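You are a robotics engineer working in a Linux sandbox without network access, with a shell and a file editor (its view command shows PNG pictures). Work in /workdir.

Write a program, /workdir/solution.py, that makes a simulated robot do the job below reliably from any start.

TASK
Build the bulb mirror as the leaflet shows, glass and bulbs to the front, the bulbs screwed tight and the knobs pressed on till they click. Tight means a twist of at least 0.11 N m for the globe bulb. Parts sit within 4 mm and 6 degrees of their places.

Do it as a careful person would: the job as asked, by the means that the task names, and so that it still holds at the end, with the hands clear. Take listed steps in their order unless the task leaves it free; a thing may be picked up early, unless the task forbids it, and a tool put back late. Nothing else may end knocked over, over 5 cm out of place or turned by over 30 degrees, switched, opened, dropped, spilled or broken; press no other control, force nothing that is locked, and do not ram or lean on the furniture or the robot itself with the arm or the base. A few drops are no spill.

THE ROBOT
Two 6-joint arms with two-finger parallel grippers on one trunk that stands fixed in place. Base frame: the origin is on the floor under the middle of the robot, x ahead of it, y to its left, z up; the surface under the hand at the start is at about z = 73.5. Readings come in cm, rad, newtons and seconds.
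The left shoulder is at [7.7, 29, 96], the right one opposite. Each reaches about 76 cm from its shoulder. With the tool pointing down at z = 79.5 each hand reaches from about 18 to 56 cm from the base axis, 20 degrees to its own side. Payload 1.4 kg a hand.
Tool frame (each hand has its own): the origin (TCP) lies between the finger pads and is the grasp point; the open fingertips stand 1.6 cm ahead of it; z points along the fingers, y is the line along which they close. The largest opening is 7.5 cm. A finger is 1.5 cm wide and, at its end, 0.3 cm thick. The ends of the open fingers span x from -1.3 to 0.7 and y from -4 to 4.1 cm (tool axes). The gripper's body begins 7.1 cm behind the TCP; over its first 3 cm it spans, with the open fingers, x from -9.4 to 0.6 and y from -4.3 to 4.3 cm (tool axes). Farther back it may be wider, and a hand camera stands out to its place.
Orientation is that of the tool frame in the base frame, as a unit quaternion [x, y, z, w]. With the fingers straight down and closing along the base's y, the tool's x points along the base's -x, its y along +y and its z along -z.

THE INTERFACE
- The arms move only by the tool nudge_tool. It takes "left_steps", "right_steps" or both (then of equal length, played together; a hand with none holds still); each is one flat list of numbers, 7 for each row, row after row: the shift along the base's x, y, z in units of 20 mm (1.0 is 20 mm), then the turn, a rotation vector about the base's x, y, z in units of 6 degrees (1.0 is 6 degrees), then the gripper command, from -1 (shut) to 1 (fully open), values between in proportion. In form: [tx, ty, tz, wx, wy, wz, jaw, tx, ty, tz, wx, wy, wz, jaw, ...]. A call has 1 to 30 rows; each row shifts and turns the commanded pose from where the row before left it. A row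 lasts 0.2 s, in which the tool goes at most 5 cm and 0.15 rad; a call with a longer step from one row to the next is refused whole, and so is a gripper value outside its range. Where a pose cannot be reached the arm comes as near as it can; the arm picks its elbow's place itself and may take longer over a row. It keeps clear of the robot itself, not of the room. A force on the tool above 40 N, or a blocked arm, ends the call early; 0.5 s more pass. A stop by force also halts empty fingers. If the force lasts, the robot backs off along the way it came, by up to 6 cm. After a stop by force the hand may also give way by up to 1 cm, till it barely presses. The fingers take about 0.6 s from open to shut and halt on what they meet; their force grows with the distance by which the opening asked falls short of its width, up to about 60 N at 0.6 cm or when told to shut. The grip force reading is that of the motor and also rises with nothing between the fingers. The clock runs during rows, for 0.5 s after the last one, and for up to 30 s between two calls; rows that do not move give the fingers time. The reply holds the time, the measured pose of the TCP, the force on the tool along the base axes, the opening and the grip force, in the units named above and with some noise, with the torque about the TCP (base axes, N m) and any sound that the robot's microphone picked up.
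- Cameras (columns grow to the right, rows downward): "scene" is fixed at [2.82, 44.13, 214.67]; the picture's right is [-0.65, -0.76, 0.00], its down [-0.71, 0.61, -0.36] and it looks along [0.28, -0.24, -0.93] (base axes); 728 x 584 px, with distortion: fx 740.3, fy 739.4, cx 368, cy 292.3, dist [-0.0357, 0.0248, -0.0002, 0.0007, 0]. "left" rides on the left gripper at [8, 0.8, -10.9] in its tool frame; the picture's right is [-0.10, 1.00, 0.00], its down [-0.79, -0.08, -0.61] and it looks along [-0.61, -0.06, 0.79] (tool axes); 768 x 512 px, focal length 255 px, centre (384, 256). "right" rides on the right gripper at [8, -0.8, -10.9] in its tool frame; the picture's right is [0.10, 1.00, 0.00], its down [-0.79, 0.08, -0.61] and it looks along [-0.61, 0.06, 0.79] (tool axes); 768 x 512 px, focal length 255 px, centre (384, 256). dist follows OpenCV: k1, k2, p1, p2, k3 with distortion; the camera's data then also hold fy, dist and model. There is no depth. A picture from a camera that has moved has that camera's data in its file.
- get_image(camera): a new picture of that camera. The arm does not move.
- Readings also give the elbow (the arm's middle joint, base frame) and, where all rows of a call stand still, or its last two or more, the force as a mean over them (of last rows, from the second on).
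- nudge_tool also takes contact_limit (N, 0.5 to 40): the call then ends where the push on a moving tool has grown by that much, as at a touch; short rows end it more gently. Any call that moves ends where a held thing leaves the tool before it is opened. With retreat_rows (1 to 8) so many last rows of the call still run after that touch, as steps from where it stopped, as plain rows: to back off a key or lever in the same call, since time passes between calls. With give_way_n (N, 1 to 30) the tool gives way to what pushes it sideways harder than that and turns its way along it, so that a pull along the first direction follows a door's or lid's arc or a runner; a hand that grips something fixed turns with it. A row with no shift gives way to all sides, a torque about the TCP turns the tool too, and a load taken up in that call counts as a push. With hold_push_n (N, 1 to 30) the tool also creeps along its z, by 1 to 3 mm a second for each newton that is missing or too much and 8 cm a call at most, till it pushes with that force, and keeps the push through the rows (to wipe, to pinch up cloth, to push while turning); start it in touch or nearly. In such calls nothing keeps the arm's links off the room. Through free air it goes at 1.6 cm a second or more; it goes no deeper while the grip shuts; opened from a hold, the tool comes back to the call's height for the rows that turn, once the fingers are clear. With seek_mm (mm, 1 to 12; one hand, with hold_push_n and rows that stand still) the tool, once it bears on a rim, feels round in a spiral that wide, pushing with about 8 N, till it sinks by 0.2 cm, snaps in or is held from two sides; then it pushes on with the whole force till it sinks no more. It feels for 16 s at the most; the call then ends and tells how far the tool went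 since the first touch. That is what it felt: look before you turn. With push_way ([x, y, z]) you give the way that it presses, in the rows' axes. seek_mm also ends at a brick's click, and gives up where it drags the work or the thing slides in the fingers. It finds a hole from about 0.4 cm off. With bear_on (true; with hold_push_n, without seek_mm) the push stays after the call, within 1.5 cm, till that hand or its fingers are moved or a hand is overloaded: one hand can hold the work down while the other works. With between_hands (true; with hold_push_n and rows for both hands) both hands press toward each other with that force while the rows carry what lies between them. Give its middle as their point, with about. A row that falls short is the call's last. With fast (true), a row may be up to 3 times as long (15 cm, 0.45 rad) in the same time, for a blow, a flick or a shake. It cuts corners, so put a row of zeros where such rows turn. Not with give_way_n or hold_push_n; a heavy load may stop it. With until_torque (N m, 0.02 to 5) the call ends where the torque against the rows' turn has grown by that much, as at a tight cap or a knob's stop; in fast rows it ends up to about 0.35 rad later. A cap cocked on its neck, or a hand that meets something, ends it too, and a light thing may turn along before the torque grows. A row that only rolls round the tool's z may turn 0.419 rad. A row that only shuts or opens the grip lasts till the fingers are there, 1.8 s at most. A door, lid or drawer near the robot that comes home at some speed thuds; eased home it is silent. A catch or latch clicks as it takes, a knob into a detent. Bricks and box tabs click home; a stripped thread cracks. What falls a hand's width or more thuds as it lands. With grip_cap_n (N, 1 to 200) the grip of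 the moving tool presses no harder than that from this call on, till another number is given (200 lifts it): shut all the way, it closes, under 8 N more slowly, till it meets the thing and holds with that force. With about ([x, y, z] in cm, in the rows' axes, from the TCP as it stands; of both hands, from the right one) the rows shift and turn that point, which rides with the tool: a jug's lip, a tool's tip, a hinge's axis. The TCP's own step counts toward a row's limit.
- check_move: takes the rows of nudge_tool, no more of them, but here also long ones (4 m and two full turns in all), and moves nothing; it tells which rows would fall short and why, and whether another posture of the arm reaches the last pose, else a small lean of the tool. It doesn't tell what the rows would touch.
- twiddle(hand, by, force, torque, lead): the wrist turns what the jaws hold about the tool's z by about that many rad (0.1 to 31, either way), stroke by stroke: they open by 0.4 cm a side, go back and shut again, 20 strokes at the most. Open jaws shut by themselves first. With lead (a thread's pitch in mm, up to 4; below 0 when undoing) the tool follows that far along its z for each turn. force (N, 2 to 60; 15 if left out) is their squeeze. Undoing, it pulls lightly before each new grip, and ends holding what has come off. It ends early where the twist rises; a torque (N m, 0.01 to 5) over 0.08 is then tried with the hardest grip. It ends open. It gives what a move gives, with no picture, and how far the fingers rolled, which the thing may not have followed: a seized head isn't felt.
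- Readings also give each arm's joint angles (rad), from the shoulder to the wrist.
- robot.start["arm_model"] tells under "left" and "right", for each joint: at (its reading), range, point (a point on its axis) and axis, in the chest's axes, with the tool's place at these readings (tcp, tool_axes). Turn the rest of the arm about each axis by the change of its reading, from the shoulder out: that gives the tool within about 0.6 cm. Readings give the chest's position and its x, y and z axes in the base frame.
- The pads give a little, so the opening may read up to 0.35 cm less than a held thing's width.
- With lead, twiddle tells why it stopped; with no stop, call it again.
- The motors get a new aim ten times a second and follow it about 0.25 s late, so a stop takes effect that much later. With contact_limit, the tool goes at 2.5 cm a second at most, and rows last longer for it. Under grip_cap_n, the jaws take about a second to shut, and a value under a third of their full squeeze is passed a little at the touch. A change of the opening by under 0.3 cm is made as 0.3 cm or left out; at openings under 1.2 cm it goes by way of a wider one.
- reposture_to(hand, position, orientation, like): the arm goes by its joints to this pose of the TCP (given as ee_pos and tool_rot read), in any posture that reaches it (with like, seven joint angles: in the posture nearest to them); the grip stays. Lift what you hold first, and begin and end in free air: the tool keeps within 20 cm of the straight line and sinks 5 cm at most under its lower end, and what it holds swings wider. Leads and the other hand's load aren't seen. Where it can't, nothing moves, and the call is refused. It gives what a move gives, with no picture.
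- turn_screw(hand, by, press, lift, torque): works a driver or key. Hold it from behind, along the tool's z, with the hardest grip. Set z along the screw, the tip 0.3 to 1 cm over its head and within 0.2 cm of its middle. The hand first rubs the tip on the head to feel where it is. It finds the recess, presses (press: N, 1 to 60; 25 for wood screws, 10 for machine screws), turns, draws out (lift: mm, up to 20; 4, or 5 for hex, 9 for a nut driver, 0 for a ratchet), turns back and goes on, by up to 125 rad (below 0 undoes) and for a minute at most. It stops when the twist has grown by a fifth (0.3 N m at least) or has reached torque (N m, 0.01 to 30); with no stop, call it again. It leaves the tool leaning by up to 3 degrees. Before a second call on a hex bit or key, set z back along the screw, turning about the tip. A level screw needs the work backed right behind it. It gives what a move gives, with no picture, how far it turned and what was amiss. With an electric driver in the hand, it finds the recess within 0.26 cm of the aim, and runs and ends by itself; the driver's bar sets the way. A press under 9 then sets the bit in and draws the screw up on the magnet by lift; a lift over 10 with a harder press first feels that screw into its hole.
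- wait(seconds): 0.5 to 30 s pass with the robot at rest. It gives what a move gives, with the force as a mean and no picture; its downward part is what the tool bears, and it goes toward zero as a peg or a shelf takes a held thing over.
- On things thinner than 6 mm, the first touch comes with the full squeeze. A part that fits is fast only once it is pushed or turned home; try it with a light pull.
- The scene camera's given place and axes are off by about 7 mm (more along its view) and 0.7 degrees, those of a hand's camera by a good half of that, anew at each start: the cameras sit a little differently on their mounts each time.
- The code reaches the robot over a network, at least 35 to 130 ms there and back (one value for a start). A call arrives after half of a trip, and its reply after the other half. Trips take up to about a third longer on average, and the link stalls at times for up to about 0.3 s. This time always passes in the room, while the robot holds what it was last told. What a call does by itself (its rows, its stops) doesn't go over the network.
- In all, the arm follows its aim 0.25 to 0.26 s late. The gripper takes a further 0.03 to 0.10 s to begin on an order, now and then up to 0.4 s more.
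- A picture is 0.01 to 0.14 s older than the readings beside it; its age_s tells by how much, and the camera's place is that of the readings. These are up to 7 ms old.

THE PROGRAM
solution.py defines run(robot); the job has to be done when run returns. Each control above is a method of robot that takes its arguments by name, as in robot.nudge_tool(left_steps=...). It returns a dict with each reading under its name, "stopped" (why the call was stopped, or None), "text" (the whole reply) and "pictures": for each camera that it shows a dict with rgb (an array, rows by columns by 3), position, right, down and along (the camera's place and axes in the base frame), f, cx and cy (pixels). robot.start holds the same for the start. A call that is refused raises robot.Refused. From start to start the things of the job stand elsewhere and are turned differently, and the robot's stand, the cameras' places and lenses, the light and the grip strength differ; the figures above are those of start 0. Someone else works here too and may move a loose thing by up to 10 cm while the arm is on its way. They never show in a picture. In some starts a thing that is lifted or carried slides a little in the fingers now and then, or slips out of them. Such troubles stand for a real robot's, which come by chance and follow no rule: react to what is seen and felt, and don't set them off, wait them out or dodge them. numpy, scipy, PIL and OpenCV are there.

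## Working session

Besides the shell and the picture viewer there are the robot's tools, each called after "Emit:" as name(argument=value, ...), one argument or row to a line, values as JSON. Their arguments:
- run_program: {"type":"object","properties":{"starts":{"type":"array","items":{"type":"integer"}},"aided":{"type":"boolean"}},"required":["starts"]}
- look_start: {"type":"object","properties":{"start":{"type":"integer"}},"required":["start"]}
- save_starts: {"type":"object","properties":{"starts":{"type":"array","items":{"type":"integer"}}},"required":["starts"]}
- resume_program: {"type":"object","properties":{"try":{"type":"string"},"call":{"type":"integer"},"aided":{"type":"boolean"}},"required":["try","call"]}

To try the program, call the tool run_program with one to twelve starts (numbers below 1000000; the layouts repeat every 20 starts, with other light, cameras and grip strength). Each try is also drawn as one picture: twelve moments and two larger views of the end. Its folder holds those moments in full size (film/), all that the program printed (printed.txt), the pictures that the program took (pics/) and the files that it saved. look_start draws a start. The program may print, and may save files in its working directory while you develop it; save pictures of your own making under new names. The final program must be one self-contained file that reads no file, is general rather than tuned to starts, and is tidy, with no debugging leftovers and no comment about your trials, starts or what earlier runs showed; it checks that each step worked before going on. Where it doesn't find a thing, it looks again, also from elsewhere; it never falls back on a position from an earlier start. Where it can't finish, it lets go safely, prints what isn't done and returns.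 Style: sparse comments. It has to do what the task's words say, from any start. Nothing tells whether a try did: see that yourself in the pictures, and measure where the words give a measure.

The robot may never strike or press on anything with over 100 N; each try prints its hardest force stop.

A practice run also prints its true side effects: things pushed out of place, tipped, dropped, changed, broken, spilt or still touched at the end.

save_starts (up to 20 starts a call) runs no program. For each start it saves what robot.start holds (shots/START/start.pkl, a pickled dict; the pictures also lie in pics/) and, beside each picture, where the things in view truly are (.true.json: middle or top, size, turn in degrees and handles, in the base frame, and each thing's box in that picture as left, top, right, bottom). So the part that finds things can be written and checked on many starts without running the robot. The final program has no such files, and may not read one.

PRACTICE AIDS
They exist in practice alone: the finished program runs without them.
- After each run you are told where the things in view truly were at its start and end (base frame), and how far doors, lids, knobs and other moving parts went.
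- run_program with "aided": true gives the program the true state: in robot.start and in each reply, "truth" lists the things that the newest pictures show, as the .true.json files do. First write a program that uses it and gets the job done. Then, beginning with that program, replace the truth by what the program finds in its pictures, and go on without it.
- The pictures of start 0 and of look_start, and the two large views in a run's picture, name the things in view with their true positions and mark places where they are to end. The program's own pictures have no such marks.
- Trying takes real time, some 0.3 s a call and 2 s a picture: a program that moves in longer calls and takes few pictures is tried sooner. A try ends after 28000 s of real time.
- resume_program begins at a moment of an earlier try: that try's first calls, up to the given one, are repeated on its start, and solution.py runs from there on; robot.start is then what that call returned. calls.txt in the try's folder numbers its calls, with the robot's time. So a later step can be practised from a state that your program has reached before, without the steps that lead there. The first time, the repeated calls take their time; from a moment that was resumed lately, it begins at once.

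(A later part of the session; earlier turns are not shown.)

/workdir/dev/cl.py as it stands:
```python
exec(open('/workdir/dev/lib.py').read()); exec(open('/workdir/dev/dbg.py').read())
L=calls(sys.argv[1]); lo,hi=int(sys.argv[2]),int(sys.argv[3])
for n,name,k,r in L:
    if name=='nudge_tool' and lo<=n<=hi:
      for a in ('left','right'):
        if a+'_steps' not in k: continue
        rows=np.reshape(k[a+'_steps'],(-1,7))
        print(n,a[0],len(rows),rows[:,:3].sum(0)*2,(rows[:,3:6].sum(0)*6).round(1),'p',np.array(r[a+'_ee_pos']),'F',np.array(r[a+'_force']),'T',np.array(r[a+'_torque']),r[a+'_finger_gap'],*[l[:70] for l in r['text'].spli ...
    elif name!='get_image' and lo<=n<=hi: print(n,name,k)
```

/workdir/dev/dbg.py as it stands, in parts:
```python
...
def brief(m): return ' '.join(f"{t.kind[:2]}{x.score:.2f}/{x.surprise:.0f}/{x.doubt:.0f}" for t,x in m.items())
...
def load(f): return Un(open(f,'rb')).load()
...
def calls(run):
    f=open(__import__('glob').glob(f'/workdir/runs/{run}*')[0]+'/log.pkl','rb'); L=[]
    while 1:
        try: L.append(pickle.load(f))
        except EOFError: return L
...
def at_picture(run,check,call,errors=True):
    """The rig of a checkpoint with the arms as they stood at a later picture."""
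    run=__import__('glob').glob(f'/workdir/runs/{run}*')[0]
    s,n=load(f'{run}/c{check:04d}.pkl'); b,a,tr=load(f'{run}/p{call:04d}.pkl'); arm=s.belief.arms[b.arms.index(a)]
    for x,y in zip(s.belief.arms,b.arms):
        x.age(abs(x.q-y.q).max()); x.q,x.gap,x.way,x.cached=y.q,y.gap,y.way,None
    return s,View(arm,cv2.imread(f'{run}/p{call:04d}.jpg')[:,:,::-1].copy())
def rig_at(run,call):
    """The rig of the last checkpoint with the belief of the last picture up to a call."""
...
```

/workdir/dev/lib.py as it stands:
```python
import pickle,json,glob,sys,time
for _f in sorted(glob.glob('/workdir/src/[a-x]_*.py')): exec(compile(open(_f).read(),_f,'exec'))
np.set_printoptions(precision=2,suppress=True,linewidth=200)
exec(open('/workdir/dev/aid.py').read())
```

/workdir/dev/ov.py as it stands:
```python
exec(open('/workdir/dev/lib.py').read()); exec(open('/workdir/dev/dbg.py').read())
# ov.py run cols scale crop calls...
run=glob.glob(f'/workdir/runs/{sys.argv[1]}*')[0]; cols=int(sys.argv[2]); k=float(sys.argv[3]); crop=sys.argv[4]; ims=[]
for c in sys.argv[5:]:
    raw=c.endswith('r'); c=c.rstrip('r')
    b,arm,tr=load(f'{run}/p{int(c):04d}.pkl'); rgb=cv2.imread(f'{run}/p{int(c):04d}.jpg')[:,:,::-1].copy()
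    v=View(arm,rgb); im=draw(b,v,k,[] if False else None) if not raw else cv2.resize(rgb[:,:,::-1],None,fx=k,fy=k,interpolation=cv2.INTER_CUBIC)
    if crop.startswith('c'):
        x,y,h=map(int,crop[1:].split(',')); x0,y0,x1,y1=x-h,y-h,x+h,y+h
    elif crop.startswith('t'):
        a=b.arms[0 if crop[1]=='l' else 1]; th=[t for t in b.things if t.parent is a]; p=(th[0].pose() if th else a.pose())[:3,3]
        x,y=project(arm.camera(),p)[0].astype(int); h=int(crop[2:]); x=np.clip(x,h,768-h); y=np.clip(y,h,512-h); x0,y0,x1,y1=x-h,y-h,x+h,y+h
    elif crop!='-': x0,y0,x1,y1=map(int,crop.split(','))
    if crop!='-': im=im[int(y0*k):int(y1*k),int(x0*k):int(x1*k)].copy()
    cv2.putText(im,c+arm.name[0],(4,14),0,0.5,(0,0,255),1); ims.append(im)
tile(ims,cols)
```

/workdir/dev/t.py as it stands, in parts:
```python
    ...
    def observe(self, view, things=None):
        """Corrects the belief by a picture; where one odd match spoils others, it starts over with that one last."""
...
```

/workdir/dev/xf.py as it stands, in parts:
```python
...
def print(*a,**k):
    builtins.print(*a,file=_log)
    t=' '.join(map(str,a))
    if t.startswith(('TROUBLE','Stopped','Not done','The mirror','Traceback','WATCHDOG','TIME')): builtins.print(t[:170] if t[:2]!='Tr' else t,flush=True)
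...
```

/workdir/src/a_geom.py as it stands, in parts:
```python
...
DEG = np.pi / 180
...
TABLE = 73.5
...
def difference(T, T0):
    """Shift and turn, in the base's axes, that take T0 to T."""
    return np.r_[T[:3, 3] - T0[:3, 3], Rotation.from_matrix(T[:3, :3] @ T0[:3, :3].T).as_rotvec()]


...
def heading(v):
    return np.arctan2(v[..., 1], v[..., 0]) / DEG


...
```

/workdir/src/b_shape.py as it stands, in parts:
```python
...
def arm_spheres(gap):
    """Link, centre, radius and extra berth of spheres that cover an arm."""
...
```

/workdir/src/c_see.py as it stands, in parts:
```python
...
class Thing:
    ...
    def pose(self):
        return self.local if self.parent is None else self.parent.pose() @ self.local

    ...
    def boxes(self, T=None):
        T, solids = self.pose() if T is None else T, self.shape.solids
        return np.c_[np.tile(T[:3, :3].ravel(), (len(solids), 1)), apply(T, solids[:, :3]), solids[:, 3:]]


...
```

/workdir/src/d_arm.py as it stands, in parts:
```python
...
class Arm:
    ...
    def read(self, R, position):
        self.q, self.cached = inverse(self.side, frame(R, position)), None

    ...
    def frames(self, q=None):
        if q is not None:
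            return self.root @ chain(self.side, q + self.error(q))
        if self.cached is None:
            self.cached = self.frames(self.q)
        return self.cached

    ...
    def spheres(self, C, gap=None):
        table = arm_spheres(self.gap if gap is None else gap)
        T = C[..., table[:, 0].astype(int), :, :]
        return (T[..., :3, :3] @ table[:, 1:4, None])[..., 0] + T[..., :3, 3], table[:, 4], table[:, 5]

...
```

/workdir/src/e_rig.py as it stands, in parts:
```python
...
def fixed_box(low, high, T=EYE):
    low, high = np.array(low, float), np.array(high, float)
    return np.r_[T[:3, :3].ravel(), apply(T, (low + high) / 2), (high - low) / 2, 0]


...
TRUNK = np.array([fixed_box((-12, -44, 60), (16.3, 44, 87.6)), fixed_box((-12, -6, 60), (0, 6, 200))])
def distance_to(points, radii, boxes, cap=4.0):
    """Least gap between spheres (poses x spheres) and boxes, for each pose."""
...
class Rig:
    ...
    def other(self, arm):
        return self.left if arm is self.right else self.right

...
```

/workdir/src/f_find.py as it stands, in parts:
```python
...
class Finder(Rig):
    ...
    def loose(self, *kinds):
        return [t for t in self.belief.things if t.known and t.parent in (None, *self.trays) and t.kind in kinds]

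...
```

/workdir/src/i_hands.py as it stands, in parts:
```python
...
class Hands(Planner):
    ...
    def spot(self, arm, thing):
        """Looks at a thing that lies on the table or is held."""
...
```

```bash
cd /workdir; cat > dev/t2.py <<'E'
exec(open('/workdir/dev/lib.py').read()); exec(open('/workdir/dev/dbg.py').read())
def near(run,pic,lo,hi,h):
    s=rig_at(run,pic); arm=getattr(s,h)
    for n,name,a,r in calls(run):
        if lo<=n<=hi and name!='get_image':
            q=np.delete(r[h+'_joint angles'],2); C=arm.frames(q); c,rad,b=arm.spheres(C,0); link=arm_spheres(0)[:,0]; out=[]
            obs=[(t.kind,t.boxes()) for t in s.belief.things if t.known]+[('trunk',TRUNK),('other',s.other(arm).boxes()),('table',fixed_box((s.front_edge,-99,0),(150,99,TABLE))[None])]
            for k,B in obs:
                d=np.array([distance_to(c[None,i:i+1],rad[i:i+1],B,6)[0] for i in range(1,len(c))]); i=d.argmin()
                if d[i]<3.5: out.append(f'{k} {d[i]:.1f} L{link[i+1]:.0f}#{i+1}')
            print(n,(q/DEG).round(),r[h+'_force'],r[h+'_torque'],out)
    print('front',s.front_edge)
near('028_start64',211,210,215,'left'); near('028_start67',440,441,444,'right')
E
python dev/t2.py; grep -B8 -A4 '!82' runs/028_start66/log.txt | cut -c1-200; python dev/ov.py 028_start66 2 1 - 77 79 | tail -1
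```

```text
haul [-0.22  0.46  0.    0.    0.    0.05] [-3.5 -6.3  0.7] [ 0.83  0.22 -0.48] 2.15
haul [-0.57  0.58  0.    0.    0.    0.02] [ 1.5 -3.6 -3.4] [ 0.43  0.08 -0.52] 2.15
haul [-0.45  0.22  0.    0.    0.   -0.  ] [ 5.8 -5.1  2. ] [ 0.72  0.34 -0.39] 2.15
haul [-0.41  0.15  0.    0.    0.   -0.  ] [ 6.  -4.9 -0.5] [ 0.75  0.23 -0.41] 2.15
  look 73 r bu0.55/2/2 bu0.77/0/1 bu0.72/2/1 pa0.78/1/1 bu0.67/0/0 ba0.85/1/16
SEAT 0 post left
  look 76 l ra0.68/2/3 fr0.64/2/1 po0.05/0/1 po0.76/2/1 ba0.85/2/1
  look 79 l fr0.79/2/2 ra0.19/0/1 po0.17/1/1 po0.05/0/1 ba0.83/2/1
   !82 stopped in row 3 (left hand): the force on the tool passed its limit at 44 N (the readings 
grasp post 82 [-0.37 -0.58 -2.39] [ 2.17 -0.7  -0.85]
  look 85 l fr0.69/2/2 po0.12/1/1 ra0.78/1/1 fi0.59/1/1 ba0.83/1/1 bu0.50/1/1 po0.72/4/3
checkpoint fetched 85 t 183.8
  look 88 l po0.69/1/1 pa0.60/2/3Traceback (most recent call last):
  File "/workdir/dev/t2.py", line 13, in <module>
    near('028_start64',211,210,215,'left'); near('028_start67',440,441,444,'right')
    ~~~~^^^^^^^^^^^^^^^^^^^^^^^^^^^^^^^^^^
  File "/workdir/dev/t2.py", line 3, in near
    s=rig_at(run,pic); arm=getattr(s,h)
  File "<string>", line 79, in rig_at
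  File "<string>", line 39, in load
  File "<string>", line 1, in <module>
KeyError: 'Dev'
Traceback (most recent call last):
  File "/workdir/dev/ov.py", line 6, in <module>
    b,arm,tr=load(f'{run}/p{int(c):04d}.pkl'); rgb=cv2.imread(f'{run}/p{int(c):04d}.jpg')[:,:,::-1].copy()
             ~~~~^^^^^^^^^^^^^^^^^^^^^^^^^^^^
  File "<string>", line 39, in load
FileNotFoundError: [Errno 2] No such file or directory: '/workdir/runs/028_start66/p0077.pkl'
```

View /workdir/v/a.png

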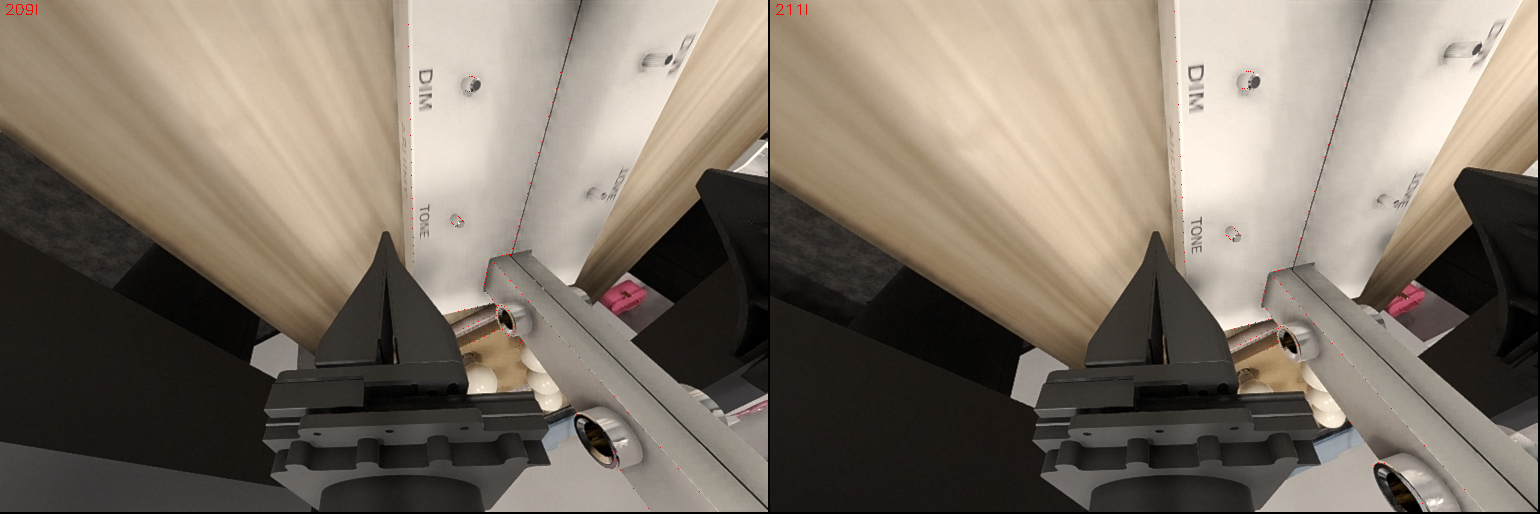

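```bash
cd /workdir; sed -i "1s|\$|; exec(open('/workdir/dev/common.py').read())|" dev/t2.py; python dev/t2.py; python dev/ov.py 028_start66 2 1 - 76 79 76r 85; ls runs/028_start66/p00*.pkl | tr '\n' ' ' | sed 's|runs/028_start66/||g'; grep -n "po0\|found" runs/028_start66/log.txt | head -20 | cut -c1-150
```

```text
210 [ 55.  25. 123.  22.  98. -53.] [-1.0, 1.5, 0.2] [0.03, 0.0, 0.04] ['base 1.6 L6#33', 'trunk 3.3 L6#25', 'table 3.4 L6#28']
212 [ 55.  29. 124.  17.  98. -54.] [0.6, 0.1, 0.0] [0.0, 0.03, 0.02] ['base 0.9 L6#33', 'post 3.5 L3#11', 'table 1.2 L6#28']
213 [ 52.  34. 115.  26.  96. -53.] [-15.6, 3.3, 9.3] [-0.13, -0.04, -0.32] ['base -0.4 L6#29', 'pane 2.3 L3#11', 'post 0.4 L3#11', 'table 1.2 L6#28']
214 [ 52.  38. 108.  31.  96. -51.] [-1.2, -0.3, -0.2] [-0.02, 0.03, -0.01] ['base -1.3 L6#29', 'pane 0.6 L3#11', 'post -1.5 L3#11', 'table 0.9 L6#28']
215 [ 52.  38. 109.  31.  96. -51.] [-0.5, -0.6, -0.3] [0.02, 0.02, 0.03] ['base -1.3 L6#35', 'pane 0.6 L3#11', 'post -1.5 L3#11', 'table 0.8 L6#28']
front 17.7111530530454
441 [ 56.  19. 149. -23.  84. -58.] [0.0, -1.0, 1.0] [0.0, 0.02, -0.03] ['base 1.0 L6#32', 'post 3.2 L6#28', 'trunk 1.4 L6#27']
442 [ 51.  22. 142. -16.  79. -64.] [-9.4, -4.3, 3.6] [-0.07, 0.1, -0.05] ['base -1.0 L6#30', 'post 0.4 L3#11', 'table 3.1 L6#32']
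443 [ 47.  24. 138. -11.  74. -67.] [-0.6, 0.4, -0.2] [-0.02, 0.01, -0.02] ['base -1.2 L6#28', 'pane 2.4 L3#11', 'post -0.3 L6#25', 'table 2.3 L6#32']
444 [ 47.  24. 138. -11.  74. -67.] [-0.2, -0.1, 1.3] [-0.04, 0.05, 0.0] ['base -1.2 L6#28', 'pane 2.4 L3#11', 'post -0.3 L6#25', 'table 2.3 L6#32']
front 33.42099540010986
p0004.pkl p0006.pkl p0008.pkl p0010.pkl p0012.pkl p0014.pkl p0016.pkl p0018.pkl p0020.pkl p0022.pkl p0024.pkl p0026.pkl p0028.pkl p0030.pkl p0032.pkl p0034.pkl p0039.pkl p0041.pkl p0057.pkl p0060.pkl p0062.pkl p0073.pkl p0076.pkl p0079.pkl p0085.pkl p0088.pkl p0091.pkl p0093.pkl p0094.pkl 1:  found base [46.48 -5.87 73.5 ] -175.0 
2:  found frame tray [46.72 27.22 73.48] -101.0 
3:  found bulb tray [ 48.74 -34.71  73.51] -90.0 
6:  found rail [50.94 36.63 75.54] 176.0 
8:  found post [39.87 29.41 75.51] -94.0 
9:  found post [39.27 21.72 75.45] -94.0 
10:  look 18 l po0.73/1/2 po0.87/1/1 fr0.68/3/1 ba0.83/1/0
11:  found finial [37.52 11.96 73.5 ] -0.0 
13:  found finial [37.5  11.93 73.49] 0.0 again
14:  look 22 l po0.78/2/2 po0.63/1/0 fr0.76/2/1 ra0.82/2/1 ba0.84/1/0
15:  found finial [36.39 28.3  73.9 ] 0.0 
16:  look 24 l po0.79/2/2 po0.65/1/0 fr0.58/3/1 ra0.76/1/0 fi0.61/1/1 ba0.76/2/1
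17:  found finial [36.38 28.31 73.89] -0.0 again
19:  found knob [ 37.53 -33.46  73.9 ] 0.0 
21:  found knob [ 37.76 -33.45  73.91] 0.0 again
22:  found knob [ 37.68 -39.77  73.9 ] -0.0 
24:  found knob [ 37.65 -39.75  73.9 ] -0.0 again
25:  look 32 l fi0.70/3/2 ba0.66/3/2 po0.79/3/0 po0.80/1/0 fr0.55/1/0 fi0.80/1/1 ra0.77/1/0 pa0.59/0/1
26:  look 34 r ba0.87/2/3 po0.80/2/0 po0.82/0/0 fr0.79/1/0 ra0.84/1/0
52:  look 76 l ra0.68/2/3 fr0.64/2/1 po0.05/0/1 po0.76/2/1 ba0.85/2/1
```

View /workdir/v/a.png

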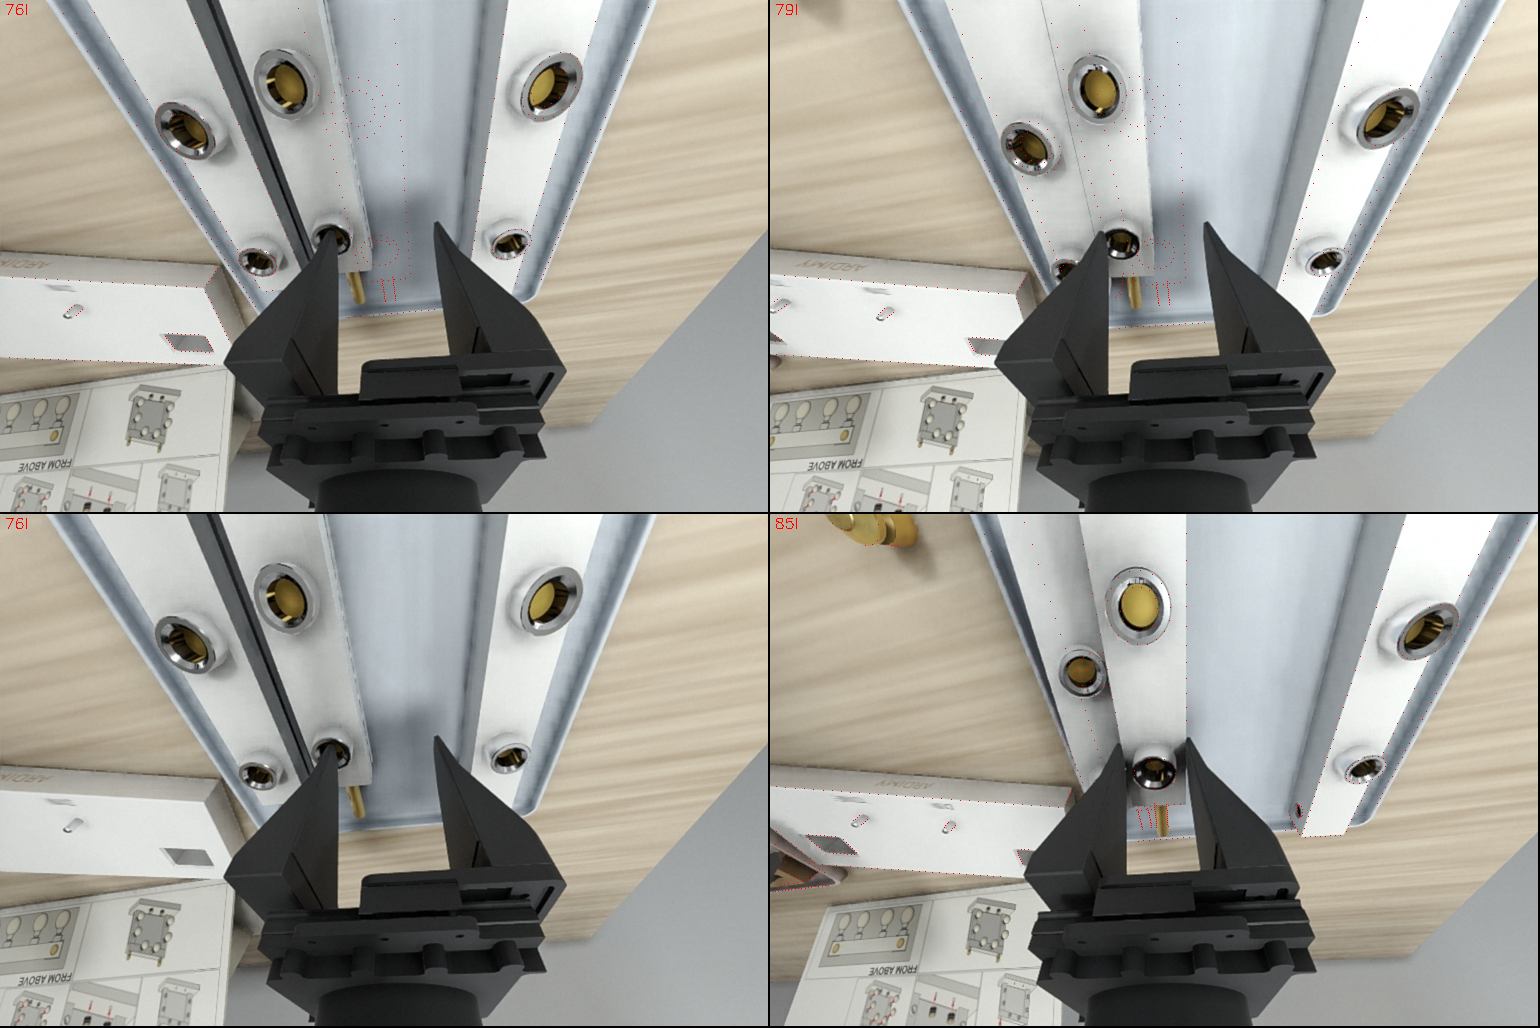

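```bash
cd /workdir; ls runs/028_start66/c0*; cat > dev/t3.py <<'E'
exec(open('/workdir/dev/lib.py').read()); exec(open('/workdir/dev/dbg.py').read()); exec(open('/workdir/dev/common.py').read())
for c in (76,79,85):
    b,a,tr=load(f'/workdir/runs/028_start66/p{c:04d}.pkl'); print(c,[(t.pose()[:3,3].round(1).tolist(),heading(t.pose()[:3,2]).round(),getattr(t.parent,'kind',None)) for t in b.things if t.kind=='post'],a.pose()[:3,3])
for seed in range(3):
    s,v=at_picture('028_start66',34,76); s.belief.rng=np.random.default_rng(seed)
    def look(arm,things=None):
        s.view=v; v.matches=s.belief.observe(v); print(brief(v.matches)); return v
    s.look=look; t=s.loose('post')[0]; p=t.pose()
    print(s.spot(v.arm,t),difference(t.pose(),p),brief(v.matches))
E
python dev/t3.py; python dev/cl.py 028_start66 74 79; for r in 60 69 63 72; do grep -B5 -A3 "TROUBLE.*base is not" runs/028_start$r/log.txt | cut -c1-130 | head -9; echo; done
```

```text
runs/028_start66/c0034.pkl
runs/028_start66/c0085.pkl
runs/028_start66/c0098.pkl
runs/028_start66/c0116.pkl
runs/028_start66/c0144.pkl
runs/028_start66/c0171.pkl
runs/028_start66/c0180.pkl
runs/028_start66/c0198.pkl
runs/028_start66/c0218.pkl
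76 [([39.9, 29.3, 75.4], np.float64(-5.0), 'frame tray'), ([39.3, 21.6, 75.4], np.float64(-4.0), 'frame tray')] [52.98 28.7  80.01]
79 [([38.5, 26.5, 75.5], np.float64(-4.0), 'frame tray'), ([39.3, 21.6, 75.4], np.float64(-4.0), 'frame tray')] [51.62 25.69 79.68]
85 [([36.7, 25.0, 78.5], np.float64(-8.0), None), ([39.3, 21.6, 75.4], np.float64(-4.0), 'frame tray')] [50.33 23.21 81.01]
ra0.68/2/3 fr0.64/2/1 po0.05/0/1 po0.77/2/1 ba0.14/0/1
True [-1.37 -2.81  0.01 -0.    0.    0.01] ra0.68/0/0 fr0.71/1/1 po0.67/0/1 po0.78/1/0 ba0.13/0/1
ra0.67/2/3 fr0.63/2/1 po0.05/0/1 po0.77/1/1 ba0.13/0/1
True [-1.37 -2.82  0.01 -0.    0.    0.01] ra0.68/0/0 fr0.70/1/1 po0.67/0/1 po0.78/0/0 ba0.13/0/1
ra0.67/2/3 fr0.63/2/1 po0.05/0/1 po0.76/1/1 ba0.13/0/1
True [-1.37 -2.81  0.01 -0.    0.    0.01] ra0.68/0/0 fr0.70/1/1 po0.67/0/0 po0.78/0/0 ba0.13/0/1
74 l 1 [0. 0. 0.] [0. 0. 0.] p [ 27.04  43.92 104.49] F [-1.4 -0.9 -1.7] T [-0.01  0.01  0.02] 5.6 
75 l 17 [ 27.33 -14.31 -24.51] [ -1.4  12.9 -24.1] p [54.21 29.55 80.11] F [ 0.5 -0.5  0.5] T [-0.03  0.    0.01] 5.6 
77 l 4 [-1.46 -3.48  0.25] [-2.1  0.6  1. ] p [52.76 26.5  80.  ] F [2.4 0.8 3.1] T [-0.06 -0.01 -0.02] 5.59 
78 l 5 [-0.19 -0.13 -1.89] [0.  0.3 0.2] p [52.66 26.45 79.61] F [ 2.9  4.2 20. ] T [-0.57  0.12  0.06] 5.57 
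grasp post 93 [ 0.07  0.13 -0.01] [-0.16  0.19 -0.44]
  look 96 l fr0.75/1/2 ra0.77/2/1 po0.70/1/0 ba0.77/2/1 po0.60/1/4
checkpoint fetched 96 t 203.5
  look 98 l po0.67/1/2
seen 99 d [ 0.08 -0.03  3.14] [0.1 0.1 0.2] sd [1.3 1.  1. ] F [-1.02 -0.8   0.6 ] gap 3.57
TROUBLE 99 Lost('the base is not where it was') line_up < fit < fill < <lambda>
  look 100 r bu0.89/1/2 bu0.78/0/0 kn0.97/0/1 bu0.82/1/0 bu0.68/1/0 bu0.76/1/0 kn0.93/1/0 bu0.82/1/0 bu0.78/0/0 pa0.74/0/0
  look 102 r kn0.91/0/2 bu0.75/2/1 pa0.79/1/1 fi0.56/1/1 po0.81/1/2
  found base [47.64 18.22 73.53] -61.0 

grasp post 52 [0.   0.01 0.08] [ 0.27 -0.18 -0.  ]
  look 55 l fr0.80/2/2 po0.70/2/1 ra0.84/1/0 ba0.81/1/1 po0.71/1/4
checkpoint fetched 55 t 138.7
  look 58 l po0.73/1/2 pa0.67/1/5
seen 59 d [-0.14  0.05  3.4 ] [0.1 0.4 0.4] sd [1.1 1.1 0.9] F [-1.11  0.47 -0.1 ] gap 3.57
TROUBLE 59 Lost('the base is not where it was') line_up < fit < fill < <lambda>
  look 60 r bu0.88/1/2 kn0.94/1/1 bu0.80/0/0 bu0.66/0/0 bu0.74/1/0 bu0.68/0/0 kn0.83/1/0 bu0.75/0/0 bu0.79/0/0 pa0.65/1/0
  look 62 r kn0.88/1/1 bu0.94/0/0 bu0.62/1/0 pa0.51/1/1 po0.72/2/1 fr0.53/1/1
  look 64 r kn0.94/1/1 bu0.66/1/1 bu0.91/0/0 pa0.75/0/1 po0.68/2/1

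push 9 0.41 1.6554214497796806 [-1.5 -0.4  0.2]
push 12 0.04 1.4831908858127605 [-1.3  0.8  0.4]
guess [ 45.35   0.39 -78.74]
  look 234 l fr0.88/1/2 fi0.68/0/1 bu0.25/0/1 bu0.41/1/1 bu0.61/1/0 kn0.84/0/0 bu0.41/0/0 bu0.44/0/0 po0.53/2/6 ba0.06/0/1 po0.66/
  look 236 l bu0.01/0/2 bu0.01/0/2 bu0.01/0/2 po0.33/1/6 ba0.07/3/2 po0.09/1/1 pa0.21/0/2
TROUBLE 236 Lost('the base is not where it was') shove < relocate < fill < <lambda>
  look 239 l po0.37/5/3 ba0.18/3/3 po0.04/0/1 pa0.38/2/2
STAND [44.95  2.02] 0.3187122297977135 11
SEAT 3 rail left

  look 44 r ba0.82/2/3 po0.83/0/0 po0.81/0/0 fi0.74/0/0 fr0.80/1/0 ra0.83/1/0
checkpoint surveyed 44 t 96.4
STAND [38.44  6.17] -29.99999999999998 3
drag left 32 32
  look 48 l ba0.07/5/3 bu0.65/1/2 bu0.53/1/1 bu0.49/0/0 bu0.46/1/1 bu0.53/1/0 bu0.55/1/0 pa0.51/1/1 bu0.67/1/0
TROUBLE 48 Lost('the base is not where it was') close_in < drag < relocate < fill < <lambda>
  look 50 l ba0.10/2/2 bu0.89/1/1 bu0.73/0/1 bu0.53/1/0 bu0.49/1/0 pa0.55/1/0 bu0.46/1/0
  look 52 l bu0.75/1/1 kn0.81/0/0 bu0.85/0/0 bu0.50/1/0 fr0.73/1/2 bu0.64/1/0 pa0.52/1/0 bu0.50/0/0 bu0.47/0/0
  found base [42.72 10.22 73.51] 150.0 
```

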